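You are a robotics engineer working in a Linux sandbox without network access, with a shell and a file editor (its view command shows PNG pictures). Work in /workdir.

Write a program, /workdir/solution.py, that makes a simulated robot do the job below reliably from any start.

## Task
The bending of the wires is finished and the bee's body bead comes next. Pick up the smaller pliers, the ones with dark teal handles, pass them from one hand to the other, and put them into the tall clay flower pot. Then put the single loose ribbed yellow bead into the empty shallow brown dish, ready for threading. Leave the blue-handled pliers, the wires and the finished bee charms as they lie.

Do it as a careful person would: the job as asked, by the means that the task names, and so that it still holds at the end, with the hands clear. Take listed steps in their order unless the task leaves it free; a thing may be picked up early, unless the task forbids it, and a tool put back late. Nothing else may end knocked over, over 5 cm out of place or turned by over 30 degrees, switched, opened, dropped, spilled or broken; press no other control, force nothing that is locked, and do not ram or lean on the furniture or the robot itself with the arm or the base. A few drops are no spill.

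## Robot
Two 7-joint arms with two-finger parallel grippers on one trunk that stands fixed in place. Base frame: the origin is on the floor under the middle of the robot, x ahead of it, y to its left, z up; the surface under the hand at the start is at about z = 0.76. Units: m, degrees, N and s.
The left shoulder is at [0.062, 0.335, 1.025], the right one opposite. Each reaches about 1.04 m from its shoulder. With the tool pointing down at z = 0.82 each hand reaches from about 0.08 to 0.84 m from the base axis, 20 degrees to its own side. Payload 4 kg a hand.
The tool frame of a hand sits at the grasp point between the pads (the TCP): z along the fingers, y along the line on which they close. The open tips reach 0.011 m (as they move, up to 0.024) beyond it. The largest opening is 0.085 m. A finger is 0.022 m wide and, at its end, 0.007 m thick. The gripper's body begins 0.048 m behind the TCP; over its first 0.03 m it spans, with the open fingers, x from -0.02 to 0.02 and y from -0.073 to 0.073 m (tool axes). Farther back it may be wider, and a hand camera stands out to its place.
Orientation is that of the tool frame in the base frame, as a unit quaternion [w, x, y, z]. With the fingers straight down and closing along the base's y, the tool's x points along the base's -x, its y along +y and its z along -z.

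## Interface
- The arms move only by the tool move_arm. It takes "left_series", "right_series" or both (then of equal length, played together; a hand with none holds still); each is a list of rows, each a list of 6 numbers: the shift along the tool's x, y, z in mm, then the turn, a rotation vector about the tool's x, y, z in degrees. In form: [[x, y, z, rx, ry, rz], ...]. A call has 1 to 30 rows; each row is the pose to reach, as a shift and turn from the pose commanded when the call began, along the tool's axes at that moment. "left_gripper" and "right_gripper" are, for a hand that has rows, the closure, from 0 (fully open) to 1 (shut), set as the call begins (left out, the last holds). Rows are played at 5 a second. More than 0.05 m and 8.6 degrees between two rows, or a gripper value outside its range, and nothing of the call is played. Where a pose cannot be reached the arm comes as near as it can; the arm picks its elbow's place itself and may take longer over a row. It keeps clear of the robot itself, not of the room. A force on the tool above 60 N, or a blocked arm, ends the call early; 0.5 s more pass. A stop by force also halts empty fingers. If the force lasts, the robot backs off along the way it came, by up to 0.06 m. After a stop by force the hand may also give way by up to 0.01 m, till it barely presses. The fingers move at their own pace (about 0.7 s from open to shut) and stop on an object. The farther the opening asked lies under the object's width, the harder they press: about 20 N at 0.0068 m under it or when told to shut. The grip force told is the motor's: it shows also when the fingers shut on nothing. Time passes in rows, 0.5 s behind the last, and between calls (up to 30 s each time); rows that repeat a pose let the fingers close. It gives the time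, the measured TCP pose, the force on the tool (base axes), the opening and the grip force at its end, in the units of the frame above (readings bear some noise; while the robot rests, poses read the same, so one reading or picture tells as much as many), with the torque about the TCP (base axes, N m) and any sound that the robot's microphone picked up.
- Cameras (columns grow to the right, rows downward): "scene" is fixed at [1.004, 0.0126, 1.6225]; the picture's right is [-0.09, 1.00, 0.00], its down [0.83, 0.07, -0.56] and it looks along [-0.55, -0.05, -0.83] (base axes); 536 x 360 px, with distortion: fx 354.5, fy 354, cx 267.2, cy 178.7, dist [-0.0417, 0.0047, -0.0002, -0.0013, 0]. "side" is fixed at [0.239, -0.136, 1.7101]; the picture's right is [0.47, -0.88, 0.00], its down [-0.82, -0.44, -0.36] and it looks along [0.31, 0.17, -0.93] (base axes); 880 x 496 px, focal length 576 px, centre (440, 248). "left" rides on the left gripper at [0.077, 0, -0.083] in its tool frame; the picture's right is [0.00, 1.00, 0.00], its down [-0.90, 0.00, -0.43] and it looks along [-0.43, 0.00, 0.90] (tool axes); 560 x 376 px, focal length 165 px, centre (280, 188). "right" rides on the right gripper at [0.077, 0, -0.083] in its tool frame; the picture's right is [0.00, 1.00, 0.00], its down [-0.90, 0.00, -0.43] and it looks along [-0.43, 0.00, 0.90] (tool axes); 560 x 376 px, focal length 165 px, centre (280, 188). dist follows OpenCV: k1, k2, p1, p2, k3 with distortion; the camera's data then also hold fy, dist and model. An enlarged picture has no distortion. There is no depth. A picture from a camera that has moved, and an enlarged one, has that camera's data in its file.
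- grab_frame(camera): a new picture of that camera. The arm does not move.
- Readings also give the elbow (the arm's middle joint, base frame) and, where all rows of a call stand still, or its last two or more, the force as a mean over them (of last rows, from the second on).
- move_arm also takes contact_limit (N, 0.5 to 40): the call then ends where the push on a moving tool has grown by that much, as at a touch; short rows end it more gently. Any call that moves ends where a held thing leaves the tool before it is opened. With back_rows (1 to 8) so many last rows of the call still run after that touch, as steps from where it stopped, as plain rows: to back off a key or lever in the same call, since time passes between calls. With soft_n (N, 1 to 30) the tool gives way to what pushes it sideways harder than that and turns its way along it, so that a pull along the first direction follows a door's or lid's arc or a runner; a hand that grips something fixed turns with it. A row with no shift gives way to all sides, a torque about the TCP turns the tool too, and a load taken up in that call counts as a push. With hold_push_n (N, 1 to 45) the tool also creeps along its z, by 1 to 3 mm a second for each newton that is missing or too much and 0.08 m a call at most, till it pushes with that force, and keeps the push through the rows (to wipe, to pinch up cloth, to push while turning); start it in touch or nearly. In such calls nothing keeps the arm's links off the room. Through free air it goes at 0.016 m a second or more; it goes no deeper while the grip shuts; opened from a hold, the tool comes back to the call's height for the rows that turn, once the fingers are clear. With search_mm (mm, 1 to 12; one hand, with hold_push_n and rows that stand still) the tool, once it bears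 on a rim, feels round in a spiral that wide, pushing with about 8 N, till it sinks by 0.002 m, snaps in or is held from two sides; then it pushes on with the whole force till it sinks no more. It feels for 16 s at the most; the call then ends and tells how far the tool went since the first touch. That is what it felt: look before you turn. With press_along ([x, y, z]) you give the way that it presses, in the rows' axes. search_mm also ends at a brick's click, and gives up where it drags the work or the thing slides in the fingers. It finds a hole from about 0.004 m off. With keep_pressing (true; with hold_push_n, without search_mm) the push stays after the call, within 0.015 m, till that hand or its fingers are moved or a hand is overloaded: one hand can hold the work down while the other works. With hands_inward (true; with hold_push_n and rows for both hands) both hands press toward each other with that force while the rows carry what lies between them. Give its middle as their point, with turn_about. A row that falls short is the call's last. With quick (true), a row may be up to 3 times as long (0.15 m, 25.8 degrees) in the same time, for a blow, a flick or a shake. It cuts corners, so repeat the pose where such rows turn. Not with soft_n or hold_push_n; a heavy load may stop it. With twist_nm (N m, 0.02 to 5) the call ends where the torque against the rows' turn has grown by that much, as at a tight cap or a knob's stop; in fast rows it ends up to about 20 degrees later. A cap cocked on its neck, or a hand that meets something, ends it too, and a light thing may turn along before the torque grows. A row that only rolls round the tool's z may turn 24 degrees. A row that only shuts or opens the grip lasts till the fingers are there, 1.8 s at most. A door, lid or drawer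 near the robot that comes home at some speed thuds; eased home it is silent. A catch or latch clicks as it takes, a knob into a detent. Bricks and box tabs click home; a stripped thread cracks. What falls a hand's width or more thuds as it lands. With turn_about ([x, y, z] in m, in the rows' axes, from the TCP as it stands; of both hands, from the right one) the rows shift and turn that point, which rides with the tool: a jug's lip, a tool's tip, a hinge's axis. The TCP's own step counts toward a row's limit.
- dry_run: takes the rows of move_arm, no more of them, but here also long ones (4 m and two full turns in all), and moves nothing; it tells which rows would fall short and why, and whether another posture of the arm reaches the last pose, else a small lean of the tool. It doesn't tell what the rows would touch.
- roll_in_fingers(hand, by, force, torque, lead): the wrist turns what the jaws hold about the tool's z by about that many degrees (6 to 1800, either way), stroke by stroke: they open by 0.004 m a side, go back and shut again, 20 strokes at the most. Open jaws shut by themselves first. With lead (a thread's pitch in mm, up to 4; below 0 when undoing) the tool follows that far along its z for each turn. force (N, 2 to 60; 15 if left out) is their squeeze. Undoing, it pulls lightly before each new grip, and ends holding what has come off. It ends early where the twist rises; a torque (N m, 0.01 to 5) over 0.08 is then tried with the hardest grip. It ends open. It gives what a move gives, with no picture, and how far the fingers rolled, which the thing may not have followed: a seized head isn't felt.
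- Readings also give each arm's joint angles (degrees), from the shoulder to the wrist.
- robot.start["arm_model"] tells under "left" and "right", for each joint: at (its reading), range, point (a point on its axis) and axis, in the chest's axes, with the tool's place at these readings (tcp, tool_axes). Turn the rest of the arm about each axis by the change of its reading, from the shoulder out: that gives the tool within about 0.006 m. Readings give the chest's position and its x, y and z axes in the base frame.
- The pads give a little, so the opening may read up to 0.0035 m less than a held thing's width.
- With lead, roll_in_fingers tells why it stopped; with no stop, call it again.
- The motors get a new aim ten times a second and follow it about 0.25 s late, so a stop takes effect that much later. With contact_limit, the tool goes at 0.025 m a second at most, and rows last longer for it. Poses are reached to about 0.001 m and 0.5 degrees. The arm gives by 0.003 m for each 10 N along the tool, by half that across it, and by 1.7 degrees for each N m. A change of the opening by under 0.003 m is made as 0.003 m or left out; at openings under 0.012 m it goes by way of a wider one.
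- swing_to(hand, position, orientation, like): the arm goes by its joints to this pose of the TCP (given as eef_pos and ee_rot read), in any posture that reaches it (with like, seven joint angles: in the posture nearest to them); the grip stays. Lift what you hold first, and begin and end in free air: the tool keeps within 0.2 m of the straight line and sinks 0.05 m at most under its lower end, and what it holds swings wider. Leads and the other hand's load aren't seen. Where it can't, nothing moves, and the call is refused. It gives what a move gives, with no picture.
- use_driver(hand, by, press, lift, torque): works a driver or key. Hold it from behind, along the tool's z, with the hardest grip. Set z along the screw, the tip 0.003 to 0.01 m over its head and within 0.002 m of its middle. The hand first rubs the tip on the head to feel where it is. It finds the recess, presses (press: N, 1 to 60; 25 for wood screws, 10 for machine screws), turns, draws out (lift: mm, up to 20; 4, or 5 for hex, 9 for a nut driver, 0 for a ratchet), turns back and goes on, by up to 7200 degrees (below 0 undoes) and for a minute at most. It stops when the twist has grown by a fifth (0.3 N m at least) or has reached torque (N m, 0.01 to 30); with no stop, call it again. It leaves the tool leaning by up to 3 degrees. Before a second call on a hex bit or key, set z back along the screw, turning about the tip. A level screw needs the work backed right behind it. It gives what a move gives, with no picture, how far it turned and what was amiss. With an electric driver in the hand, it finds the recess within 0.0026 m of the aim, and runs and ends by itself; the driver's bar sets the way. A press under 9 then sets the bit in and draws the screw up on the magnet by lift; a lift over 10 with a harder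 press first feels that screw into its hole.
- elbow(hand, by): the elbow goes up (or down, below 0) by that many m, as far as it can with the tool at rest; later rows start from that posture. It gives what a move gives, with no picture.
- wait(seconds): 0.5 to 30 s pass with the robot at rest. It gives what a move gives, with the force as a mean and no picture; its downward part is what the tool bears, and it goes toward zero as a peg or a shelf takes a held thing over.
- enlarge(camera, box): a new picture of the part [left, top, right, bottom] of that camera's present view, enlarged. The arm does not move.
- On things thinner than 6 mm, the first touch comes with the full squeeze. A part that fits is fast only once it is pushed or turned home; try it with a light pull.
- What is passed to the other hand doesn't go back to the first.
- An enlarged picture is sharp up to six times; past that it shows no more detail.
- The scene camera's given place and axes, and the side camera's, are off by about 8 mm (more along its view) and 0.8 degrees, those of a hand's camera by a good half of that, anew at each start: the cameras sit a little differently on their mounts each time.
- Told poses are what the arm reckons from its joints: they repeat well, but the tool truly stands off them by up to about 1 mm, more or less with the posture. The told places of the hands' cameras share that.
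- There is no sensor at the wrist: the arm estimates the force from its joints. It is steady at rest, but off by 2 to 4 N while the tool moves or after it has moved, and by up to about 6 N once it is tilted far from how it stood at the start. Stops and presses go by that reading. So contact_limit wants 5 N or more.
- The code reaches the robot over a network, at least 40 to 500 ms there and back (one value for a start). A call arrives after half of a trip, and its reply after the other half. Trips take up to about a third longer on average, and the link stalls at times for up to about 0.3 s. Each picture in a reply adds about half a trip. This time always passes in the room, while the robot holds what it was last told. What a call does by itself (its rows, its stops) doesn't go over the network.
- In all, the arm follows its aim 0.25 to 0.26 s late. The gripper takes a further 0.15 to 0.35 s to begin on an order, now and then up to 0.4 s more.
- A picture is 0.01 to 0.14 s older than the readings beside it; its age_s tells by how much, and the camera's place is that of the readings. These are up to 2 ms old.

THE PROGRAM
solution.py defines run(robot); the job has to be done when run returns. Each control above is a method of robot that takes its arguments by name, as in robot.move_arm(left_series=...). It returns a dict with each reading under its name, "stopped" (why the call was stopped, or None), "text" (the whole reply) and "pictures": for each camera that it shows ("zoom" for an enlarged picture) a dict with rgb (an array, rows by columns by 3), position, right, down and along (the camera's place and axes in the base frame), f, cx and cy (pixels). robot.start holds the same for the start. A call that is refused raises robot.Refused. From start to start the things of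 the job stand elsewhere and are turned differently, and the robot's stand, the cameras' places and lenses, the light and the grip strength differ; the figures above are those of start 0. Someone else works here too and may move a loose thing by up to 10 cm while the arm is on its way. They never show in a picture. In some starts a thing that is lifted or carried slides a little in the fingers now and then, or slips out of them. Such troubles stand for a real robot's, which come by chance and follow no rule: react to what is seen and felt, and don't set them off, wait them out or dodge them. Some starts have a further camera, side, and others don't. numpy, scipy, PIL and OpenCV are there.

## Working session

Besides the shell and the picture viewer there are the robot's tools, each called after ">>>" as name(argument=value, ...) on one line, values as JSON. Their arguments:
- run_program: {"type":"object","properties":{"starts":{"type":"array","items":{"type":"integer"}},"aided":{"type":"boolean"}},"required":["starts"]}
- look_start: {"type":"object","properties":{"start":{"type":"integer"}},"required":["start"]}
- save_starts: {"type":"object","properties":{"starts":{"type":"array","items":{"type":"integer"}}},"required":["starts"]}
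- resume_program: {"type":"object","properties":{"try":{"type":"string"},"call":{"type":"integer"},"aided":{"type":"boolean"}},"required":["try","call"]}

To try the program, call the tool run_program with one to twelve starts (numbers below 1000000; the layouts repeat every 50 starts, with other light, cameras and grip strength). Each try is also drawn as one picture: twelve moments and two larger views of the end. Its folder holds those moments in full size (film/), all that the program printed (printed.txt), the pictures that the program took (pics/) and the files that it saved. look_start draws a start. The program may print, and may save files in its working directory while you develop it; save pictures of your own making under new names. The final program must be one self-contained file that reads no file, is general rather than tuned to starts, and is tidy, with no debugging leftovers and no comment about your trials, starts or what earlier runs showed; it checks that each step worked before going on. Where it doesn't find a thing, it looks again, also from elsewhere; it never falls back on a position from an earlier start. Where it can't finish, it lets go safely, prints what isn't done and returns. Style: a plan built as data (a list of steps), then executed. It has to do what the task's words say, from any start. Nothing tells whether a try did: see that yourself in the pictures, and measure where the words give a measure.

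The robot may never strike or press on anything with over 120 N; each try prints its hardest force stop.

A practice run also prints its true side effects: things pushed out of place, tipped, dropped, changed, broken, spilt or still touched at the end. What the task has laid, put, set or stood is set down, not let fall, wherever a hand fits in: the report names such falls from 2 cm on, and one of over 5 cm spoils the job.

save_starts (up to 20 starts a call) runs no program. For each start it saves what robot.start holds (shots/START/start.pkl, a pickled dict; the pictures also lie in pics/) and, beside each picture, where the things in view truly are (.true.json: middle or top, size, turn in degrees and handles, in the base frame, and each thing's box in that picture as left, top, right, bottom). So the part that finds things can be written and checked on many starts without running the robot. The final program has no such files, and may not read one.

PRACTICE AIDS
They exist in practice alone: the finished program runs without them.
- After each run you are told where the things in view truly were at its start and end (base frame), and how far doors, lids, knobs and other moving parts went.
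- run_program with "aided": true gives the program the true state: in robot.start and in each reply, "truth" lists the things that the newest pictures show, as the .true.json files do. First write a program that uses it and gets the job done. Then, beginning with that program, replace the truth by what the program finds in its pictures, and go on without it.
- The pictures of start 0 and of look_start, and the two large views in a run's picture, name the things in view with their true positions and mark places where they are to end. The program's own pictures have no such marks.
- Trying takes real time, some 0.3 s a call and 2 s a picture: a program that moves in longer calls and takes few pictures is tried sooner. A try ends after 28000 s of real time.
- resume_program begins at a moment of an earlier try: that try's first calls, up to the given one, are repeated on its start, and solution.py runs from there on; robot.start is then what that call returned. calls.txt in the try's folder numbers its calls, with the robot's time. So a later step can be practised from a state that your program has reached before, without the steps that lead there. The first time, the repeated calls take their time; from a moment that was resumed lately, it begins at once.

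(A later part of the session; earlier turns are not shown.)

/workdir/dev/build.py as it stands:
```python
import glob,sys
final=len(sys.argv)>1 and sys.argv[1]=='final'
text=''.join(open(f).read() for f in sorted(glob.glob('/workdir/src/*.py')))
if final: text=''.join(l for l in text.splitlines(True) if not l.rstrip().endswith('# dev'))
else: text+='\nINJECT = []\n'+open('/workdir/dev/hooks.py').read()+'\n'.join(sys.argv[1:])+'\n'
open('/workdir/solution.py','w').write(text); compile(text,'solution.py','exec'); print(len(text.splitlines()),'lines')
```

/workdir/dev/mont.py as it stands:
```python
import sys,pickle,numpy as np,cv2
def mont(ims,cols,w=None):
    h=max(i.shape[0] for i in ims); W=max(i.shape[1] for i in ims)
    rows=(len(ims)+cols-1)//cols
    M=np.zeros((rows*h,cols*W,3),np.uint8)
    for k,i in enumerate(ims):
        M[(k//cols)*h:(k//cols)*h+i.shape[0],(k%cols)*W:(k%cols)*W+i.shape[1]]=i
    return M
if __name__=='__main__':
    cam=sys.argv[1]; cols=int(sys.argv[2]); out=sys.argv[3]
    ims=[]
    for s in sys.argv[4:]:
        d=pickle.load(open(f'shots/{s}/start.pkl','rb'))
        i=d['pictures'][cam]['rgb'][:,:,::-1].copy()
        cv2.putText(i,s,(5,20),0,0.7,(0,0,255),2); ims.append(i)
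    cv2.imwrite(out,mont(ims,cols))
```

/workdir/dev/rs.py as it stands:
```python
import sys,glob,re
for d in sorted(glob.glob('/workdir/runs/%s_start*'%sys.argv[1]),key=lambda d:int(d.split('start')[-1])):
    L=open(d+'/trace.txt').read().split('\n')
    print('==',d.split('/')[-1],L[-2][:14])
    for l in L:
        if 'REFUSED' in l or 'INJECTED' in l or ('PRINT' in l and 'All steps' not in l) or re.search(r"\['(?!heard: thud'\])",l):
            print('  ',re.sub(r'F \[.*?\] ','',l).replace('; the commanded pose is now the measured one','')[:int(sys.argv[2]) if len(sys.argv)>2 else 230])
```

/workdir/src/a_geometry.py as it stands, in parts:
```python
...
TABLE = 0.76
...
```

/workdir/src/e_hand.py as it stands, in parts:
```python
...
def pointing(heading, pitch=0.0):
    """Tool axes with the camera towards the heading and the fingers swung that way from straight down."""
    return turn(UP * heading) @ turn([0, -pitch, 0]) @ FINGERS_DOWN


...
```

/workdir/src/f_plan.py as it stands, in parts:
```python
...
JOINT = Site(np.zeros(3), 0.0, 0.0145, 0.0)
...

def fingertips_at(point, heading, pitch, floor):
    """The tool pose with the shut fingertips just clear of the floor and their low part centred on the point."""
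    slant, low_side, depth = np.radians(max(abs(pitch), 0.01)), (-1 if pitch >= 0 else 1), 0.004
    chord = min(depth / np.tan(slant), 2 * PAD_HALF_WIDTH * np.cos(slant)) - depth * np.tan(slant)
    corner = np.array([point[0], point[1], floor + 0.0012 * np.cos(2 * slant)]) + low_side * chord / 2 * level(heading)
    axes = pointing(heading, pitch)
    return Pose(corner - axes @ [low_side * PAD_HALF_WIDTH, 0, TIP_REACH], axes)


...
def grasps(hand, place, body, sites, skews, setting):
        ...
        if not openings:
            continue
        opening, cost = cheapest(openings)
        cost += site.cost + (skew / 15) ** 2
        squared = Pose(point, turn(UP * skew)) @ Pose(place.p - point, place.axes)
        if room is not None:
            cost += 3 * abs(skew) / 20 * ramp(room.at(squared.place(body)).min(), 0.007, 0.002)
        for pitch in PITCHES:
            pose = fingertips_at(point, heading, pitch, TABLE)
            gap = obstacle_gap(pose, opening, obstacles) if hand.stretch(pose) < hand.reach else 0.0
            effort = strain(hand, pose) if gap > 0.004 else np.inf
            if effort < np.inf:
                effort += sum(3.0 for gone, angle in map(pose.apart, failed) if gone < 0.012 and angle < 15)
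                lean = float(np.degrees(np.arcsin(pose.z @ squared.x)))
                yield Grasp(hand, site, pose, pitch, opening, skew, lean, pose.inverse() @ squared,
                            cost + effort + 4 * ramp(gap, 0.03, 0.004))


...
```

>>> run_program(starts=[105,106,112,118,123,124,136,138,140,147,107,144], aided=true)

```text
start 105: the program ran to its end; ended at 136 s after 63 calls; force stops 0; side effects: none; picture: runs/015_start105/film.png
truly, at the start (base frame, m): round nose pliers middle [0.806, -0.127, 0.764], turned 159.0 degrees; clay plant pot middle [0.713, 0.182, 0.816], turned 38.0 degrees; ribbed bead middle [0.764, -0.216, 0.766], turned 101.0 degrees; bead dish middle [0.543, 0.06, 0.771], turned -103.0 degrees
truly, at the end (base frame, m): round nose pliers middle [0.709, 0.201, 0.825], turned -48.0 degrees; clay plant pot middle [0.713, 0.182, 0.816], turned 38.0 degrees; ribbed bead middle [0.541, 0.059, 0.77], turned 29.0 degrees; bead dish middle [0.543, 0.06, 0.771], turned -103.0 degrees; order card middle [0.55, -0.618, 0.76], turned -2.0 degrees; rubber stamp middle [0.655, -0.622, 0.799], turned -10.0 degrees; pliers handle middle [0.736, 0.206, 0.841], turned to 22.6 degrees (shut 0.0, open 23.0); vise jaw middle [0.479, 0.77, 0.824], slid to 0.01 (shut 0.0, open 0.03); vise crank middle [0.428, 0.77, 0.792], turned to 900.0 degrees (shut 0.0, open 2690.0)
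truly, parts that move: vise jaw slides from 0 (shut) to 30 (open) mm: 10 at the start, 10 to 10 on the way, 10 at the end; vise crank turns from 0 (shut) to 2690 (open) degrees: 900 at the start, 900 to 900 on the way, 900 at the end; pliers handle turns from 0 (shut) to 23 (open) degrees: 22.6 at the start, 22.6 to 22.6 on the way, 22.6 at the end; pliers handle turns from 0 (shut) to 34 (open) degrees: 0 at the start, 0 to 0 on the way, 0 at the end; stock drawer slides from 0 (shut) to 320 (open) mm: 0 at the start, 0 to 0 on the way, 0 at the end; pliers handle turns from 0 (shut) to 23 (open) degrees: -0 at the start, -0 to -0 on the way, -0 at the end; pliers handle turns from 0 (shut) to 23 (open) degrees: -0 at the start, -0 to -0 on the way, -0 at the end; pliers handle turns from 0 (shut) to 23 (open) degrees: -0 at the start, -0 to -0 on the way, -0 at the end
All steps are done.
t=136 calls=63

start 106: the program ran to its end; ended at 188 s after 90 calls; force stops 0; side effects: none; picture: runs/015_start106/film.png
truly, at the start (base frame, m): round nose pliers middle [0.82, -0.156, 0.764], turned 146.0 degrees; clay plant pot middle [0.533, 0.225, 0.816], turned -103.0 degrees; ribbed bead middle [0.745, 0.003, 0.766], turned 103.0 degrees; bead dish middle [0.646, -0.285, 0.771], turned -146.0 degrees
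truly, at the end (base frame, m): round nose pliers middle [0.528, 0.234, 0.821], turned -66.0 degrees; clay plant pot middle [0.533, 0.225, 0.816], turned -103.0 degrees; ribbed bead middle [0.647, -0.285, 0.77], turned 134.0 degrees; bead dish middle [0.646, -0.285, 0.771], turned -146.0 degrees; pliers handle middle [0.557, 0.238, 0.835], turned to 22.6 degrees (shut 0.0, open 23.0); order card middle [0.55, -0.618, 0.76], turned -2.0 degrees; rubber stamp middle [0.655, -0.622, 0.799], turned -10.0 degrees; vise jaw middle [0.479, 0.77, 0.824], slid to 0.01 (shut 0.0, open 0.03); vise crank middle [0.428, 0.77, 0.792], turned to 900.0 degrees (shut 0.0, open 2690.0)
truly, parts that move: vise jaw slides from 0 (shut) to 30 (open) mm: 10 at the start, 10 to 10 on the way, 10 at the end; vise crank turns from 0 (shut) to 2690 (open) degrees: 900 at the start, 900 to 900 on the way, 900 at the end; pliers handle turns from 0 (shut) to 23 (open) degrees: 22.6 at the start, 22.6 to 22.6 on the way, 22.6 at the end; pliers handle turns from 0 (shut) to 34 (open) degrees: 0 at the start, 0 to 0 on the way, 0 at the end; stock drawer slides from 0 (shut) to 320 (open) mm: 0 at the start, 0 to 0 on the way, 0 at the end; pliers handle turns from 0 (shut) to 23 (open) degrees: 22.6 at the start, 22.6 to 22.6 on the way, 22.6 at the end; pliers handle turns from 0 (shut) to 23 (open) degrees: 22.6 at the start, 22.6 to 22.6 on the way, 22.6 at the end; pliers handle turns from 0 (shut) to 23 (open) degrees: -0 at the start, -0 to -0 on the way, -0 at the end
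pick up the teal pliers: the teal pliers did not stay in place
pass the pliers to the other hand: it slipped out of the right hand
All steps are done.
t=187 calls=90

start 112: the program ran to its end; ended at 146 s after 71 calls; force stops 0; side effects: none; picture: runs/015_start112/film.png
truly, at the start (base frame, m): round nose pliers middle [0.915, -0.123, 0.764], turned -18.0 degrees; clay plant pot middle [0.568, -0.006, 0.816], turned 125.0 degrees; ribbed bead middle [0.78, 0.018, 0.766], turned 7.0 degrees; bead dish middle [0.573, -0.24, 0.771], turned -151.0 degrees
truly, at the end (base frame, m): round nose pliers middle [0.559, 0.01, 0.824], turned -77.0 degrees; clay plant pot middle [0.568, -0.006, 0.816], turned 125.0 degrees; ribbed bead middle [0.574, -0.238, 0.77], turned -48.0 degrees; bead dish middle [0.573, -0.24, 0.771], turned -151.0 degrees; order card middle [0.55, -0.618, 0.76], turned -2.0 degrees; rubber stamp middle [0.655, -0.622, 0.799], turned -10.0 degrees; vise jaw middle [0.479, 0.77, 0.824], slid to 0.01 (shut 0.0, open 0.03); vise crank middle [0.428, 0.77, 0.792], turned to 900.0 degrees (shut 0.0, open 2690.0)
truly, parts that move: vise jaw slides from 0 (shut) to 30 (open) mm: 10 at the start, 10 to 10 on the way, 10 at the end; vise crank turns from 0 (shut) to 2690 (open) degrees: 900 at the start, 900 to 900 on the way, 900 at the end; pliers handle turns from 0 (shut) to 23 (open) degrees: 22.6 at the start, 22.6 to 22.6 on the way, 22.6 at the end; pliers handle turns from 0 (shut) to 34 (open) degrees: 0 at the start, 0 to 0 on the way, 0 at the end; scale tare button slides from 0 (shut) to 2 (open) mm: -0 at the start, -0 to -0 on the way, -0 at the end; pliers handle turns from 0 (shut) to 23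 (open) degrees: 22.6 at the start, 22.6 to 22.6 on the way, 22.6 at the end; pliers handle turns from 0 (shut) to 23 (open) degrees: 22.6 at the start, -0 to 22.6 on the way, 22.6 at the end; stock drawer slides from 0 (shut) to 320 (open) mm: 0 at the start, 0 to 0 on the way, 0 at the end
All steps are done.
t=146 calls=71

start 118: the program ran to its end; ended at 171 s after 72 calls; force stops 0; side effects: none; picture: runs/015_start118/film.png
truly, at the start (base frame, m): round nose pliers middle [0.922, -0.167, 0.764], turned -7.0 degrees; clay plant pot middle [0.541, 0.279, 0.816], turned 61.0 degrees; ribbed bead middle [0.747, -0.076, 0.766], turned 61.0 degrees; bead dish middle [0.551, -0.011, 0.771], turned -147.0 degrees
truly, at the end (base frame, m): round nose pliers middle [0.536, 0.293, 0.823], turned -83.0 degrees; clay plant pot middle [0.541, 0.279, 0.816], turned 61.0 degrees; ribbed bead middle [0.551, -0.013, 0.77], turned 36.0 degrees; bead dish middle [0.551, -0.011, 0.771], turned -147.0 degrees; pliers handle middle [0.565, 0.289, 0.835], turned to 22.6 degrees (shut 0.0, open 23.0); order card middle [0.55, -0.618, 0.76], turned -2.0 degrees; rubber stamp middle [0.655, -0.622, 0.799], turned -10.0 degrees; vise jaw middle [0.479, 0.77, 0.824], slid to 0.01 (shut 0.0, open 0.03); vise crank middle [0.428, 0.77, 0.792], turned to 900.0 degrees (shut 0.0, open 2690.0)
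truly, parts that move: vise jaw slides from 0 (shut) to 30 (open) mm: 10 at the start, 10 to 10 on the way, 10 at the end; vise crank turns from 0 (shut) to 2690 (open) degrees: 900 at the start, 900 to 900 on the way, 900 at the end; pliers handle turns from 0 (shut) to 23 (open) degrees: 22.6 at the start, 22.6 to 22.6 on the way, 22.6 at the end; pliers handle turns from 0 (shut) to 34 (open) degrees: 0 at the start, 0 to 0 on the way, 0 at the end; scale tare button slides from 0 (shut) to 2 (open) mm: -0 at the start, -0 to -0 on the way, -0 at the end; pliers handle turns from 0 (shut) to 23 (open) degrees: -0 at the start, -0 to -0 on the way, -0 at the end; pliers handle turns from 0 (shut) to 23 (open) degrees: -0 at the start, -0 to 22.6 on the way, 22.6 at the end; stock drawer slides from 0 (shut) to 320 (open) mm: 0 at the start, 0 to 0 on the way, 0 at the end
All steps are done.
t=171 calls=72

start 123: the program ran to its end; ended at 153 s after 72 calls; force stops 0; side effects: none; picture: runs/015_start123/film.png
truly, at the start (base frame, m): round nose pliers middle [0.863, -0.206, 0.764], turned -32.0 degrees; clay plant pot middle [0.654, 0.171, 0.816], turned -96.0 degrees; ribbed bead middle [0.867, -0.119, 0.766], turned 110.0 degrees; bead dish middle [0.655, -0.016, 0.771], turned 157.0 degrees
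truly, at the end (base frame, m): round nose pliers middle [0.652, 0.19, 0.825], turned -82.0 degrees; clay plant pot middle [0.654, 0.171, 0.816], turned -96.0 degrees; ribbed bead middle [0.671, -0.009, 0.77], turned 118.0 degrees; bead dish middle [0.655, -0.016, 0.771], turned 157.0 degrees; order card middle [0.55, -0.618, 0.76], turned -2.0 degrees; pliers handle middle [0.681, 0.183, 0.838], turned to 22.6 degrees (shut 0.0, open 23.0); rubber stamp middle [0.655, -0.622, 0.799], turned -10.0 degrees; vise jaw middle [0.479, 0.77, 0.824], slid to 0.01 (shut 0.0, open 0.03); vise crank middle [0.428, 0.77, 0.792], turned to 900.0 degrees (shut 0.0, open 2690.0)
truly, parts that move: vise jaw slides from 0 (shut) to 30 (open) mm: 10 at the start, 10 to 10 on the way, 10 at the end; vise crank turns from 0 (shut) to 2690 (open) degrees: 900 at the start, 900 to 900 on the way, 900 at the end; pliers handle turns from 0 (shut) to 23 (open) degrees: 22.6 at the start, 22.6 to 22.6 on the way, 22.6 at the end; pliers handle turns from 0 (shut) to 34 (open) degrees: 0 at the start, 0 to 0 on the way, 0 at the end; stock drawer slides from 0 (shut) to 320 (open) mm: 0 at the start, 0 to 0 on the way, 0 at the end; pliers handle turns from 0 (shut) to 23 (open) degrees: 22.6 at the start, 22.6 to 22.6 on the way, 22.6 at the end; pliers handle turns from 0 (shut) to 23 (open) degrees: 22.6 at the start, -0 to 22.6 on the way, 22.6 at the end; pliers handle turns from 0 (shut) to 23 (open) degrees: -0 at the start, -0 to -0 on the way, -0 at the end
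All steps are done.
t=153 calls=72

start 124: the program ran to its end; ended at 132 s after 62 calls; force stops 0; side effects: none; picture: runs/015_start124/film.png
truly, at the start (base frame, m): round nose pliers middle [0.806, -0.217, 0.764], turned 169.0 degrees; clay plant pot middle [0.683, 0.043, 0.816], turned -133.0 degrees; ribbed bead middle [0.89, -0.089, 0.766], turned 105.0 degrees; bead dish middle [0.594, -0.144, 0.771], turned 73.0 degrees
truly, at the end (base frame, m): round nose pliers middle [0.674, 0.059, 0.825], turned -53.0 degrees; clay plant pot middle [0.683, 0.043, 0.816], turned -133.0 degrees; ribbed bead middle [0.59, -0.147, 0.77], turned 109.0 degrees; bead dish middle [0.594, -0.144, 0.771], turned 73.0 degrees; order card middle [0.55, -0.618, 0.76], turned -2.0 degrees; rubber stamp middle [0.655, -0.622, 0.799], turned -10.0 degrees; vise jaw middle [0.479, 0.77, 0.824], slid to 0.01 (shut 0.0, open 0.03); vise crank middle [0.428, 0.77, 0.792], turned to 900.0 degrees (shut 0.0, open 2690.0)
truly, parts that move: vise jaw slides from 0 (shut) to 30 (open) mm: 10 at the start, 10 to 10 on the way, 10 at the end; vise crank turns from 0 (shut) to 2690 (open) degrees: 900 at the start, 900 to 900 on the way, 900 at the end; pliers handle turns from 0 (shut) to 23 (open) degrees: 22.6 at the start, 22.6 to 22.6 on the way, 22.6 at the end; pliers handle turns from 0 (shut) to 34 (open) degrees: 0 at the start, 0 to 0 on the way, 0 at the end; pliers handle turns from 0 (shut) to 23 (open) degrees: 22.6 at the start, -0 to 22.6 on the way, -0 at the end; stock drawer slides from 0 (shut) to 320 (open) mm: 0 at the start, 0 to 0 on the way, 0 at the end; pliers handle turns from 0 (shut) to 23 (open) degrees: -0 at the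 start, -0 to -0 on the way, -0 at the end; pliers handle turns from 0 (shut) to 23 (open) degrees: -0 at the start, -0 to -0 on the way, -0 at the end
All steps are done.
t=132 calls=62

start 136: the program ran to its end; ended at 189 s after 80 calls; force stops 0; side effects: none; picture: runs/015_start136/film.png
truly, at the start (base frame, m): round nose pliers middle [0.856, -0.125, 0.764], turned 120.0 degrees; clay plant pot middle [0.735, 0.357, 0.816], turned 60.0 degrees; ribbed bead middle [0.768, -0.233, 0.766], turned 177.0 degrees; bead dish middle [0.541, -0.282, 0.771], turned 26.0 degrees
truly, at the end (base frame, m): round nose pliers middle [0.725, 0.368, 0.824], turned -40.0 degrees; clay plant pot middle [0.735, 0.357, 0.816], turned 60.0 degrees; ribbed bead middle [0.541, -0.281, 0.77], turned -175.0 degrees; bead dish middle [0.541, -0.282, 0.771], turned 26.0 degrees; order card middle [0.55, -0.618, 0.76], turned -2.0 degrees; pliers handle middle [0.75, 0.382, 0.838], turned to 22.6 degrees (shut 0.0, open 23.0); rubber stamp middle [0.655, -0.622, 0.799], turned -10.0 degrees; vise jaw middle [0.479, 0.77, 0.824], slid to 0.01 (shut 0.0, open 0.03); vise crank middle [0.428, 0.77, 0.792], turned to 900.0 degrees (shut 0.0, open 2690.0)
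truly, parts that move: vise jaw slides from 0 (shut) to 30 (open) mm: 10 at the start, 10 to 10 on the way, 10 at the end; vise crank turns from 0 (shut) to 2690 (open) degrees: 900 at the start, 900 to 900 on the way, 900 at the end; pliers handle turns from 0 (shut) to 23 (open) degrees: 22.6 at the start, 22.6 to 22.6 on the way, 22.6 at the end; pliers handle turns from 0 (shut) to 34 (open) degrees: 0 at the start, 0 to 0 on the way, 0 at the end; stock drawer slides from 0 (shut) to 320 (open) mm: 0 at the start, 0 to 0 on the way, 0 at the end; pliers handle turns from 0 (shut) to 23 (open) degrees: 22.6 at the start, 22.6 to 22.6 on the way, 22.6 at the end; pliers handle turns from 0 (shut) to 23 (open) degrees: 22.6 at the start, 22.6 to 22.6 on the way, 22.6 at the end; pliers handle turns from 0 (shut) to 23 (open) degrees: 22.6 at the start, 22.6 to 22.6 on the way, 22.6 at the end
pick up the teal pliers: the teal pliers did not stay in place
All steps are done.
t=189 calls=80

start 138: the program ran to its end; ended at 155 s after 71 calls; force stops 0; side effects: none; picture: runs/015_start138/film.png
truly, at the start (base frame, m): round nose pliers middle [0.83, -0.269, 0.764], turned 73.0 degrees; clay plant pot middle [0.554, 0.092, 0.816], turned -22.0 degrees; ribbed bead middle [0.834, -0.117, 0.766], turned 33.0 degrees; bead dish middle [0.63, -0.364, 0.771], turned -48.0 degrees
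truly, at the end (base frame, m): round nose pliers middle [0.547, 0.1, 0.82], turned -88.0 degrees; clay plant pot middle [0.554, 0.092, 0.816], turned -22.0 degrees; ribbed bead middle [0.625, -0.36, 0.77], turned -40.0 degrees; bead dish middle [0.63, -0.364, 0.771], turned -48.0 degrees; vise jaw middle [0.479, 0.72, 0.824], slid to 0.01 (shut 0.0, open 0.03); order card middle [0.55, -0.668, 0.76], turned -2.0 degrees; vise crank middle [0.428, 0.72, 0.792], turned to 900.0 degrees (shut 0.0, open 2690.0); pliers handle middle [0.576, 0.097, 0.832], turned to 22.6 degrees (shut 0.0, open 23.0); rubber stamp middle [0.655, -0.672, 0.799], turned -10.0 degrees
truly, parts that move: vise jaw slides from 0 (shut) to 30 (open) mm: 10 at the start, 10 to 10 on the way, 10 at the end; vise crank turns from 0 (shut) to 2690 (open) degrees: 900 at the start, 900 to 900 on the way, 900 at the end; pliers handle turns from 0 (shut) to 23 (open) degrees: 22.6 at the start, 22.6 to 22.6 on the way, 22.6 at the end; pliers handle turns from 0 (shut) to 34 (open) degrees: 0 at the start, 0 to 0 on the way, 0 at the end; stock drawer slides from 0 (shut) to 320 (open) mm: 0 at the start, 0 to 0 on the way, 0 at the end; pliers handle turns from 0 (shut) to 23 (open) degrees: 22.6 at the start, 22.6 to 22.6 on the way, 22.6 at the end; pliers handle turns from 0 (shut) to 23 (open) degrees: 22.6 at the start, 22.6 to 22.6 on the way, 22.6 at the end; pliers handle turns from 0 (shut) to 23 (open) degrees: -0 at the start, -0 to -0 on the way, -0 at the end
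pick up the teal pliers: the fingers did not close on the teal pliers as they should
All steps are done.
t=155 calls=71

start 140: the program ran to its end; ended at 137 s after 61 calls; force stops 0; side effects: none; picture: runs/015_start140/film.png
truly, at the start (base frame, m): round nose pliers middle [0.936, -0.221, 0.764], turned 180.0 degrees; clay plant pot middle [0.692, 0.296, 0.816], turned 127.0 degrees; ribbed bead middle [0.844, -0.086, 0.766], turned 10.0 degrees; bead dish middle [0.657, -0.103, 0.771], turned -136.0 degrees
truly, at the end (base frame, m): round nose pliers middle [0.693, 0.314, 0.825], turned -79.0 degrees; clay plant pot middle [0.692, 0.296, 0.816], turned 127.0 degrees; ribbed bead middle [0.655, -0.099, 0.77], turned -17.0 degrees; bead dish middle [0.657, -0.103, 0.771], turned -136.0 degrees; order card middle [0.55, -0.568, 0.76], turned -2.0 degrees; pliers handle middle [0.721, 0.307, 0.839], turned to 22.6 degrees (shut 0.0, open 23.0); rubber stamp middle [0.655, -0.572, 0.799], turned -10.0 degrees; ink pad middle [0.625, -0.685, 0.768], turned -90.0 degrees
truly, parts that move: pliers handle turns from 0 (shut) to 23 (open) degrees: 22.6 at the start, -0 to 22.6 on the way, 22.6 at the end; pliers handle turns from 0 (shut) to 23 (open) degrees: -0 at the start, -0 to -0 on the way, -0 at the end; pliers handle turns from 0 (shut) to 34 (open) degrees: 0 at the start, 0 to 0 on the way, 0 at the end; pliers handle turns from 0 (shut) to 23 (open) degrees: -0 at the start, -0 to 22.6 on the way, 22.6 at the end; pliers handle turns from 0 (shut) to 23 (open) degrees: 22.6 at the start, 22.6 to 22.6 on the way, 22.6 at the end; pliers handle turns from 0 (shut) to 23 (open) degrees: 22.6 at the start, 22.6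 to 22.6 on the way, 22.6 at the end; pliers handle turns from 0 (shut) to 23 (open) degrees: 22.6 at the start, 22.6 to 22.6 on the way, 22.6 at the end; punch lever turns from 0 (shut) to 24 (open) degrees: -0 at the start, -0 to -0 on the way, -0 at the end
All steps are done.
t=137 calls=61

start 147: the program ran to its end; ended at 144 s after 72 calls; force stops 0; side effects: none; picture: runs/015_start147/film.png
truly, at the start (base frame, m): round nose pliers middle [0.784, -0.034, 0.764], turned 73.0 degrees; clay plant pot middle [0.697, 0.277, 0.816], turned 46.0 degrees; ribbed bead middle [0.77, -0.219, 0.766], turned -172.0 degrees; bead dish middle [0.604, 0.03, 0.771], turned 92.0 degrees
truly, at the end (base frame, m): round nose pliers middle [0.688, 0.291, 0.823], turned -80.0 degrees; clay plant pot middle [0.697, 0.277, 0.816], turned 46.0 degrees; ribbed bead middle [0.604, 0.027, 0.77], turned -147.0 degrees; bead dish middle [0.604, 0.03, 0.771], turned 92.0 degrees; order card middle [0.55, -0.568, 0.76], turned -2.0 degrees; pliers handle middle [0.718, 0.29, 0.834], turned to 22.6 degrees (shut 0.0, open 23.0); rubber stamp middle [0.655, -0.572, 0.799], turned -10.0 degrees; ink pad middle [0.625, -0.685, 0.768], turned -90.0 degrees
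truly, parts that move: pliers handle turns from 0 (shut) to 23 (open) degrees: 22.6 at the start, 22.6 to 22.6 on the way, 22.6 at the end; pliers handle turns from 0 (shut) to 34 (open) degrees: 0 at the start, 0 to 0 on the way, 0 at the end; stock drawer slides from 0 (shut) to 320 (open) mm: 0 at the start, 0 to 0 on the way, 0 at the end; pliers handle turns from 0 (shut) to 23 (open) degrees: 22.6 at the start, 22.6 to 22.6 on the way, 22.6 at the end; pliers handle turns from 0 (shut) to 23 (open) degrees: -0 at the start, -0 to -0 on the way, -0 at the end; pliers handle turns from 0 (shut) to 23 (open) degrees: -0 at the start, -0 to -0 on the way, -0 at the end; pliers handle turns from 0 (shut) to 23 (open) degrees: -0 at the start, -0 to -0 on the way, -0 at the end; pliers handle turns from 0 (shut) to 23 (open) degrees: -0 at the start, -0 to 22.6 on the way, 22.6 at the end
pick up the teal pliers: the fingers did not close on the teal pliers as they should
All steps are done.
t=144 calls=72

start 107: the program ran to its end; ended at 130 s after 64 calls; force stops 0; side effects: none; picture: runs/015_start107/film.png
truly, at the start (base frame, m): round nose pliers middle [0.802, -0.157, 0.764], turned 97.0 degrees; clay plant pot middle [0.434, 0.22, 0.816], turned 100.0 degrees; ribbed bead middle [0.468, 0.108, 0.766], turned -146.0 degrees; bead dish middle [0.268, 0.011, 0.771], turned -1.0 degrees; rubber stamp middle [0.355, -0.572, 0.799], turned -10.0 degrees; order card middle [0.25, -0.568, 0.76], turned -2.0 degrees; ink pad middle [0.325, -0.685, 0.768], turned -90.0 degrees; polishing cloth middle [0.508, -0.657, 0.761], its own corners [[0.424, -0.579, 0.761], [0.43, -0.737, 0.763], [0.587, -0.733, 0.763], [0.581, -0.576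, 0.761]], 100% lying open; bee charm middle [0.526, -0.469, 0.765], turned -42.0 degrees; bee charm middle [0.519, -0.327, 0.765], turned -55.0 degrees; bead dish middle [0.64, -0.435, 0.771], turned -90.0 degrees
truly, at the end (base frame, m): round nose pliers middle [0.426, 0.237, 0.825], turned -37.0 degrees; clay plant pot middle [0.434, 0.22, 0.816], turned 100.0 degrees; ribbed bead middle [0.281, -0.01, 0.77], turned -148.0 degrees; bead dish middle [0.268, 0.011, 0.771], turned -1.0 degrees; pliers handle middle [0.451, 0.248, 0.841], turned to 22.6 degrees (shut 0.0, open 23.0); bee charm middle [0.526, -0.469, 0.765], turned -42.0 degrees; bee charm middle [0.519, -0.327, 0.765], turned -55.0 degrees; rubber stamp middle [0.355, -0.572, 0.799], turned -10.0 degrees; pair of wings middle [0.486, 0.574, 0.765], turned -87.0 degrees; wing dish middle [0.505, 0.575, 0.771], turned -90.0 degrees; pair of wings middle [0.505, 0.577, 0.765], turned -94.0 degrees; round bead middle [0.621, -0.445, 0.77], turned -21.0 degrees; round bead middle [0.627, -0.421, 0.77], turned -80.0 degrees; pair of wings middle [0.524, 0.575, 0.765], turned -84.0 degrees; round bead middle [0.642, -0.437, 0.77], turned -39.0 degrees; bead dish middle [0.64, -0.435, 0.771], turned -90.0 degrees
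truly, parts that move: punch lever turns from 0 (shut) to 24 (open) degrees: -0 at the start, -0 to -0 on the way, -0 at the end; punch ram slides from 0 (shut) to 9 (open) mm: -0 at the start, -0 to -0 on the way, -0 at the end; punch drawer slides from 0 (shut) to 50 (open) mm: 0 at the start, 0 to 0 on the way, 0 at the end; pliers handle turns from 0 (shut) to 23 (open) degrees: 22.6 at the start, -0 to 22.6 on the way, 22.6 at the end; scale tare button slides from 0 (shut) to 2 (open) mm: -0 at the start, -0 to -0 on the way, -0 at the end; pliers handle turns from 0 (shut) to 23 (open) degrees: -0 at the start, -0 to -0 on the way, -0 at the end; pliers handle turns from 0 (shut) to 34 (open) degrees: 0 at the start, 0 to 0 on the way, 0 at the end; pliers handle turns from 0 (shut) to 23 (open) degrees: -0 at the start, -0 to -0 on the way, -0 at the end
All steps are done.
t=130 calls=64

start 144: the program ran to its end; ended at 156 s after 80 calls; force stops 0; side effects: none; picture: runs/015_start144/film.png
truly, at the start (base frame, m): round nose pliers middle [0.844, -0.244, 0.764], turned 78.0 degrees; clay plant pot middle [0.342, 0.188, 0.816], turned -3.0 degrees; ribbed bead middle [0.566, -0.144, 0.766], turned -46.0 degrees; bead dish middle [0.384, -0.234, 0.771], turned 166.0 degrees; bee charm middle [0.569, -0.377, 0.765], turned -55.0 degrees; amber bead middle [0.702, -0.358, 0.77], turned 10.0 degrees; amber bead middle [0.695, -0.382, 0.77], turned -78.0 degrees; bee charm middle [0.576, -0.519, 0.765], turned -42.0 degrees; bead dish middle [0.71, -0.375, 0.771], turned -90.0 degrees; amber bead middle [0.726, -0.361, 0.77], turned -70.0 degrees; amber bead middle [0.723, -0.39, 0.77], turned -140.0 degrees; long nose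 pliers middle [0.671, 0.023, 0.765], turned -20.0 degrees; pliers handle middle [0.666, 0.046, 0.765], turned to 0.0 degrees (shut 0.0, open 34.0); round bead middle [0.702, -0.467, 0.77], turned 55.0 degrees; bead dish middle [0.69, -0.485, 0.771], turned -90.0 degrees
truly, at the end (base frame, m): round nose pliers middle [0.34, 0.178, 0.821], turned 85.0 degrees; clay plant pot middle [0.342, 0.188, 0.816], turned -3.0 degrees; ribbed bead middle [0.383, -0.229, 0.77], turned 20.0 degrees; bead dish middle [0.384, -0.234, 0.771], turned 166.0 degrees; pair of wings middle [0.536, 0.524, 0.765], turned -87.0 degrees; bee charm middle [0.569, -0.377, 0.765], turned -55.0 degrees; wing dish middle [0.555, 0.525, 0.771], turned -90.0 degrees; pair of wings middle [0.555, 0.527, 0.765], turned -94.0 degrees; pliers handle middle [0.369, 0.183, 0.834], turned to 22.6 degrees (shut 0.0, open 23.0); bee charm middle [0.576, -0.519, 0.765], turned -42.0 degrees; pair of wings middle [0.574, 0.525, 0.765], turned -84.0 degrees; rubber stamp middle [0.405, -0.622, 0.799], turned -10.0 degrees; round bead middle [0.677, -0.471, 0.77], turned -80.0 degrees; round bead middle [0.671, -0.495, 0.77], turned -21.0 degrees; amber bead middle [0.695, -0.382, 0.77], turned -78.0 degrees; round bead middle [0.692, -0.487, 0.77], turned -39.0 degrees
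truly, parts that move: pliers handle turns from 0 (shut) to 34 (open) degrees: 0 at the start, 0 to 0 on the way, 0 at the end; punch lever turns from 0 (shut) to 24 (open) degrees: -0 at the start, -0 to -0 on the way, -0 at the end; punch drawer slides from 0 (shut) to 50 (open) mm: 0 at the start, 0 to 0 on the way, 0 at the end; pliers handle turns from 0 (shut) to 23 (open) degrees: 22.6 at the start, -0 to 22.6 on the way, 22.6 at the end; scale tare button slides from 0 (shut) to 2 (open) mm: -0 at the start, -0 to -0 on the way, -0 at the end; pliers handle turns from 0 (shut) to 23 (open) degrees: -0 at the start, -0 to -0 on the way, -0 at the end; pliers handle turns from 0 (shut) to 34 (open) degrees: 0 at the start, 0 to 0 on the way, 0 at the end; pliers handle turns from 0 (shut) to 23 (open) degrees: -0 at the start, -0 to -0 on the way, -0 at the end
pick up the teal pliers: the fingers did not close on the teal pliers as they should
pick up the teal pliers: the fingers did not close on the teal pliers as they should
All steps are done.
t=156 calls=80
```

```bash
cd /workdir && python3 dev/gs.py 015; python3 dev/rs.py 015 150; for d in runs/015_*; do echo $d $(grep -h " edge " $d/trace.txt | cut -d']' -f2) $(grep -h -E "carry|STEP" $d/trace.txt | sed -E 's/^\[[^]]*\] //; s/STEP (.{4}).*/|\1/; s/carry//' | tr '\n' ' '); done
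```

```text
015_start123 r w0.0096 p 22 op0.0296 sk  0 lean  19 c1.2 g0.0087 dz0.0005 [-2.  2. -0.]-1. 
015_start112 r w0.0096 p 34 op0.0296 sk  0 lean  29 c1.6 g0.0088 dz0.0010 [-1. -0. -0.]-1. 
015_start136 r w0.0096 p 50 op0.0296 sk  6 lean -42 c2.5 g0.0087 dz-0.0001 [-0. -2. -0.]-1. 
015_start106 r w0.0096 p  0 op0.0376 sk -6 lean   0 c2.0 g0.0092 dz-0.0002 [-0.  1. -1.]-1. 
015_start140 r w0.0145 p 34 op0.0425 sk  0 lean -34 c0.8 g0.0145 dz0.0002 [-0.  0. -0.]-1. 
015_start105 r w0.0145 p 18 op0.0505 sk  0 lean -18 c0.7 g0.0144 dz-0.0004 [-1. -2. -0.]-1. 
015_start124 r w0.0145 p 12 op0.0425 sk  0 lean -12 c0.3 g0.0143 dz0.0001 [-1. -3. -1.]-1. 
015_start106 r w0.0145 p  6 op0.0425 sk  0 lean  -6 c0.4 g0.0152 dz-0.0002 [-0. -0. -1.]-1. pass the pliers to the other hand: it slipped out of the right hand
015_start106 r w0.0145 p  0 op0.0425 sk  0 lean   0 c0.3 g0.0147 dz0.0000 [ 0. -0. -1.]-1. 
015_start112 r w0.0145 p  0 op0.0425 sk  0 lean   0 c0.2 g0.0145 dz-0.0003 [-0.  0. -1.]-1. 
015_start123 r w0.0145 p  0 op0.0505 sk  0 lean   0 c0.7 g0.0144 dz-0.0001 [-1. -0. -0.]-1. 
015_start147 r w0.0145 p 18 op0.0505 sk  0 lean  18 c0.7 g0.0145 dz0.0004 [-0.  2. -1.]-1. 
015_start144 r w0.0145 p 22 op0.0505 sk  0 lean  22 c4.5 g0.0000 dz0.0059 [ 2. -0. -0.]-1. pick up the teal pliers: the fingers did not close on the teal pliers 
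015_start118 r w0.0145 p 50 op0.0425 sk  0 lean  50 c1.6 g0.0144 dz0.0007 [-1.  0. -0.]-1. 
015_start118 r w0.0145 p  0 op0.0505 sk -4 lean   0 c0.8 g0.0144 dz0.0001 [ 0. -0. -0.]-1. 
015_start136 r w0.0145 p  0 op0.0425 sk -4 lean   0 c0.9 g0.0144 dz0.0004 [ 1. -1. -0.]-1. 
015_start144 r w0.0145 p 22 op0.0425 sk -4 lean  22 c1.8 g0.0143 dz-0.0002 [ 2.  0. -1.]-1. 
015_start138 r w0.0145 p 22 op0.0425 sk -4 lean  22 c1.0 g0.0000 dz0.0060 [ 3. -0. -0.]-1. pick up the teal pliers: the fingers did not close on the teal pliers 
015_start147 r w0.0145 p 22 op0.0425 sk  4 lean  22 c1.1 g0.0000 dz-0.0002 [ 1.  3. -1.]-1. pick up the teal pliers: the fingers did not close on the teal pliers 
015_start138 r w0.0145 p 12 op0.0505 sk -8 lean  12 c1.7 g0.0144 dz-0.0006 [ 3. -1. -0.]-1. 
015_start144 r w0.0145 p 22 op0.0505 sk -8 lean  22 c2.1 g0.0000 dz0.0057 [ 3. -0. -0.]-1. pick up the teal pliers: the fingers did not close on the teal pliers 
015_start107 r w0.0145 p 22 op0.0505 sk-12 lean  22 c1.9 g0.0140 dz0.0013 [ 1. -0. -0.]-1. 
== 015_start105 [ 135.8 #63] P
== 015_start106 [ 187.4 #90] P
   [  28.7 #12] PRINT pick up the teal pliers: the teal pliers did not stay in place
   [  47.0 #22]   . move_arm right 21 [0.7536, -0.1939, 0.9244] o 0.0 [6, 65, -16, 21, 9, 92, 61] ['heard: thud', 'stopped in row 6 (right hand): the hel
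   [  48.3 #23] PRINT pass the pliers to the other hand: it slipped out of the right hand
== 015_start107 [ 129.5 #64] P
== 015_start112 [ 146.2 #71] P
== 015_start118 [ 171.3 #72] P
== 015_start123 [ 152.7 #72] P
   [  80.0 #37]   . move_arm right 5 [0.7124, -0.2715, 1.0061] o 0.0429 [-13, 73, -3, 2, -43, 116, -84] ['right hand out of reach, approached as far as t
== 015_start124 [ 131.7 #62] P
== 015_start136 [ 189.1 #80] P
   [  63.7 #26] PRINT pick up the teal pliers: the teal pliers did not stay in place
== 015_start138 [ 155.3 #71] P
   [  35.6 #15] PRINT pick up the teal pliers: the fingers did not close on the teal pliers as they should
== 015_start140 [ 136.8 #61] P
== 015_start144 [ 155.8 #80] P
   [  32.6 #15] PRINT pick up the teal pliers: the fingers did not close on the teal pliers as they should
   [  49.5 #25]   . move_arm right 5 [0.8366, -0.228, 0.7929] o 0.0 [-3, 75, -18, 27, -2, 66, 59] ['heard: thud', 'stopped in row 1 (right hand): the hel
   [  49.5 #25] PRINT pick up the teal pliers: the fingers did not close on the teal pliers as they should
== 015_start147 [ 143.5 #72] P
   [  32.8 #15] PRINT pick up the teal pliers: the fingers did not close on the teal pliers as they should
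runs/015_start105 edge 0.49000000000000005 |look |pick |pass [ 0.703 -0.017 0.949] |put [0.713 0.211 1.039] |pick |put [ 0.677 -0.026 0.943] [0.527 0.047 0.947] |draw
runs/015_start106 edge 0.4800000000000001 |look |pick |pick |pass [0.703 0.081 0.944] |pick |brin [ 0.686 -0.099 0.815] |pick |pass [0.703 0.083 0.945] |put [0.537 0.252 1.039] |pick |put [ 0.569 -0.204 0.947] |draw
runs/015_start107 edge 0.18000000000000005 |look |pick |pass [ 0.609 -0.066 0.949] |put [0.432 0.25 1.039] |pick |put [ 0.272 -0.01 0.947] |draw
runs/015_start112 edge 0.4800000000000001 |look |pick |brin [ 0.632 -0.426 0.817] |pick |pass [ 0.703 -0.164 0.949] |put [0.572 0.014 1.039] |pick |put [ 0.533 -0.198 0.947] |draw
runs/015_start118 edge 0.4800000000000001 |look |pick |brin [ 0.665 -0.247 0.814] |pick |pass [0.703 0.032 0.945] |put [0.724 0.301 1.044] [0.544 0.305 1.039] |pick |put [ 0.537 -0.028 0.947] |draw
runs/015_start123 edge 0.4800000000000001 |look |pick |brin [ 0.633 -0.228 0.818] |pick |pass [ 0.703 -0.214 0.949] |put [ 0.756 -0.01 1.026] [0.66 0.197 1.039] |pick |put [ 0.657 -0.017 0.947] |draw
runs/015_start124 edge 0.5000000000000001 |look |pick |pass [ 0.703 -0.118 0.948] |put [0.683 0.069 1.039] |pick |put [ 0.593 -0.148 0.947] |draw
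runs/015_start136 edge 0.4800000000000001 |look |pick |brin [ 0.682 -0.161 0.813] |pick |pick |pass [ 0.703 -0.017 0.945] |put [0.734 0.383 1.039] |pick |put [ 0.54 -0.282 0.947] |draw
runs/015_start138 edge 0.4800000000000001 |look |pick |pick |pass [ 0.703 -0.067 0.949] |put [0.56 0.119 1.04 ] |pick |put [ 0.598 -0.338 0.947] |draw
runs/015_start140 edge 0.49000000000000005 |look |pick |pass [0.703 0.081 0.946] |put [0.698 0.319 1.039] |pick |put [ 0.596 -0.082 0.947] |draw
runs/015_start144 edge 0.24000000000000005 |look |pick |pick |pick |pass [ 0.559 -0.066 0.949] |put [0.353 0.168 1.039] |pick |put [ 0.402 -0.228 0.947] |draw
runs/015_start147 edge 0.49000000000000005 |look |pick |pick |pass [ 0.702 -0.164 0.953] |put [ 0.771 -0.006 1.02 ] [0.7 0.306 1.039] |pick |put [0.585 0.027 0.947] |draw
```

```bash
cd /workdir && for s in 138 147 144; do echo == $s; grep -E "grasp|gripped|PRINT|teal pliers \[0" runs/015_start$s/trace.txt | cut -c1-170 | head -16; done; python3 - <<'EOF'
import cv2,sys
sys.path.insert(0,'/workdir/dev')
from mont import mont
ims=[cv2.resize(cv2.imread('/workdir/runs/015_start%d/room.png'%s),None,fx=.5,fy=.5) for s in (105,112,124,136,107,144)]
cv2.imwrite('/workdir/dev/rooms.png',mont(ims,3))
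EOF
```

```text
== 138
[  23.4 #10] grasp right Site(point=array([0., 0., 0.]), along=0.0, width=0.0145, cost=0.0) 22 0.0425 -4 22.000000000000004 1.0313885919815025
[  35.6 #15] gripped 0.0 [ 0.001  -0.0008  0.006 ]
[  35.6 #15] PRINT pick up the teal pliers: the fingers did not close on the teal pliers as they should
[  42.9 #20] grasp right Site(point=array([0., 0., 0.]), along=0.0, width=0.0145, cost=0.0) 12 0.050499999999999996 -8 12.0 1.7279717060320596
[  54.0 #25] gripped 0.0144 [ 0.0001  0.0004 -0.0006]
[ 123.0 #55] grasp right Site(point=array([0., 0., 0.]), along=0.0, width=0.0105, cost=0.0) 22 0.0385 0 -22.0 0.6181657505116214
[ 133.2 #60] gripped 0.0115 [ 0.0002  0.0006 -0.0003]
[ 155.3 #71] PRINT All steps are done.
== 147
[  23.0 #10] grasp right Site(point=array([0., 0., 0.]), along=0.0, width=0.0145, cost=0.0) 22 0.0425 4 22.000000000000004 1.0922495027380144
[  32.8 #15] gripped 0.0 [-0.0003  0.0002 -0.0002]
[  32.8 #15] PRINT pick up the teal pliers: the fingers did not close on the teal pliers as they should
[  41.6 #22] grasp right Site(point=array([0., 0., 0.]), along=0.0, width=0.0145, cost=0.0) 18 0.050499999999999996 0 18.000000000000004 0.6591996716286974
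[  50.9 #27] gripped 0.0145 [0.0005 0.0004 0.0004]
[ 114.3 #56] grasp right Site(point=array([0., 0., 0.]), along=0.0, width=0.0105, cost=0.0) 6 0.0305 0 -6.0 0.017777779783881398
[ 123.3 #61] gripped 0.0116 [-0.0001 -0.0001  0.0002]
[ 143.5 #72] PRINT All steps are done.
== 144
[  22.5 #10] grasp right Site(point=array([0., 0., 0.]), along=0.0, width=0.0145, cost=0.0) 22 0.050499999999999996 -8 22.000000000000004 2.133423202671064
[  32.6 #15] gripped 0.0 [ 0.0013 -0.0012  0.0057]
[  32.6 #15] PRINT pick up the teal pliers: the fingers did not close on the teal pliers as they should
[  39.7 #20] grasp right Site(point=array([0., 0., 0.]), along=0.0, width=0.0145, cost=0.0) 22 0.050499999999999996 0 22.0 4.532027580449057
[  49.5 #25] gripped 0.0 [ 0.0016 -0.0009  0.0059]
[  49.5 #25] PRINT pick up the teal pliers: the fingers did not close on the teal pliers as they should
[  57.1 #30] grasp right Site(point=array([0., 0., 0.]), along=0.0, width=0.0145, cost=0.0) 22 0.0425 -4 22.0 1.7644019206190484
[  67.2 #35] gripped 0.0143 [ 0.0001  0.0008 -0.0002]
[ 127.5 #64] grasp right Site(point=array([0., 0., 0.]), along=0.0, width=0.0105, cost=0.0) 0 0.0305 0 0.0 0.23474053124049304
[ 137.8 #69] gripped 0.0115 [ 0.     -0.0006  0.0001]
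[ 155.8 #80] PRINT All steps are done.
```

View /workdir/dev/rooms.png

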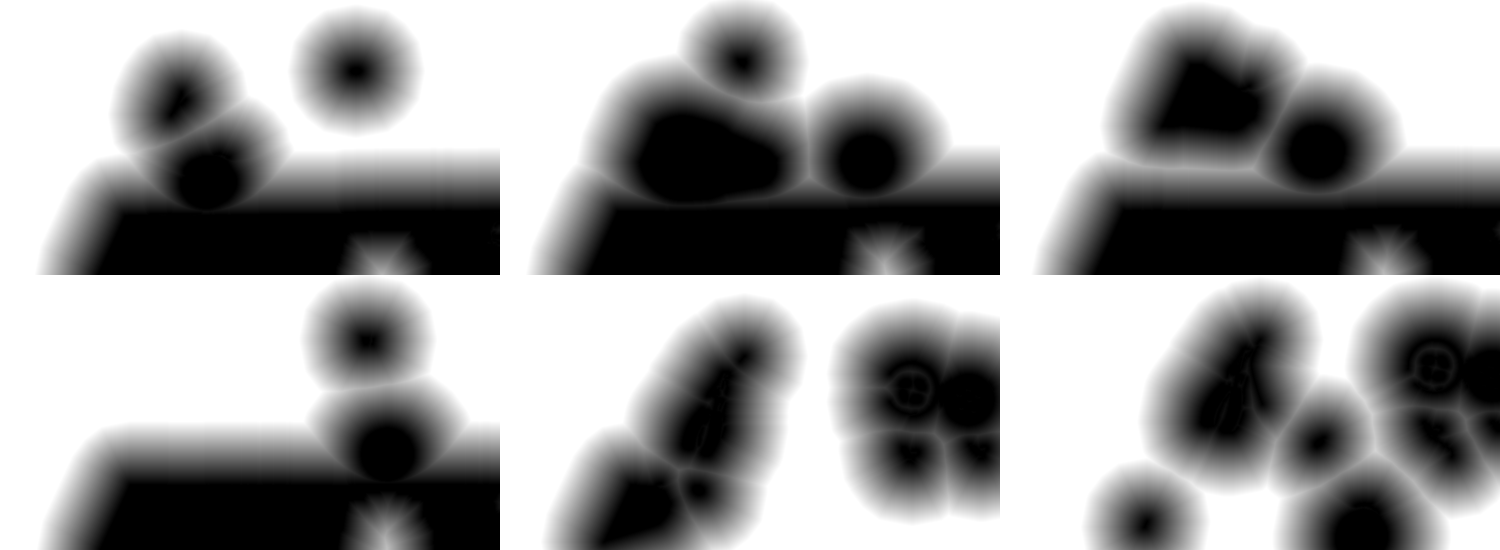

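```bash
cd /workdir && python3 - <<'EOF'
def sub(f,a,b):
    s=open(f).read(); assert s.count(a)==1,(f,a,s.count(a)); open(f,'w').write(s.replace(a,b))
F='src/f_plan.py'
sub(F,'''def fingertips_at(point, heading, pitch, floor):
    """The tool pose with the shut fingertips just clear of the floor and their low part centred on the point."""
    slant, low_side, depth = np.radians(max(abs(pitch), 0.01)), (-1 if pitch >= 0 else 1), 0.004
''','''def fingertips_at(point, heading, pitch, floor, depth=0.004):
    """The tool pose with the shut fingertips just clear of the floor, their lowest `depth` centred on the point."""
    slant, low_side = np.radians(max(abs(pitch), 0.01)), (-1 if pitch >= 0 else 1)
''')
sub(F,'''            pose = fingertips_at(point, heading, pitch, TABLE)
''','''            # Fingers that slant towards the nose need their low corner near the hinge, or they ride up on it.
            lean = float(np.degrees(np.arcsin(pointing(heading, pitch)[:, 2] @ squared.x)))
            pose = fingertips_at(point, heading, pitch, TABLE, 0.0018 if site is JOINT and lean > 1 else 0.004)
''')
sub(F,'''                lean = float(np.degrees(np.arcsin(pose.z @ squared.x)))
                yield''','''                yield''')
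EOF
python3 dev/build.py
```

```text
1519 lines
```

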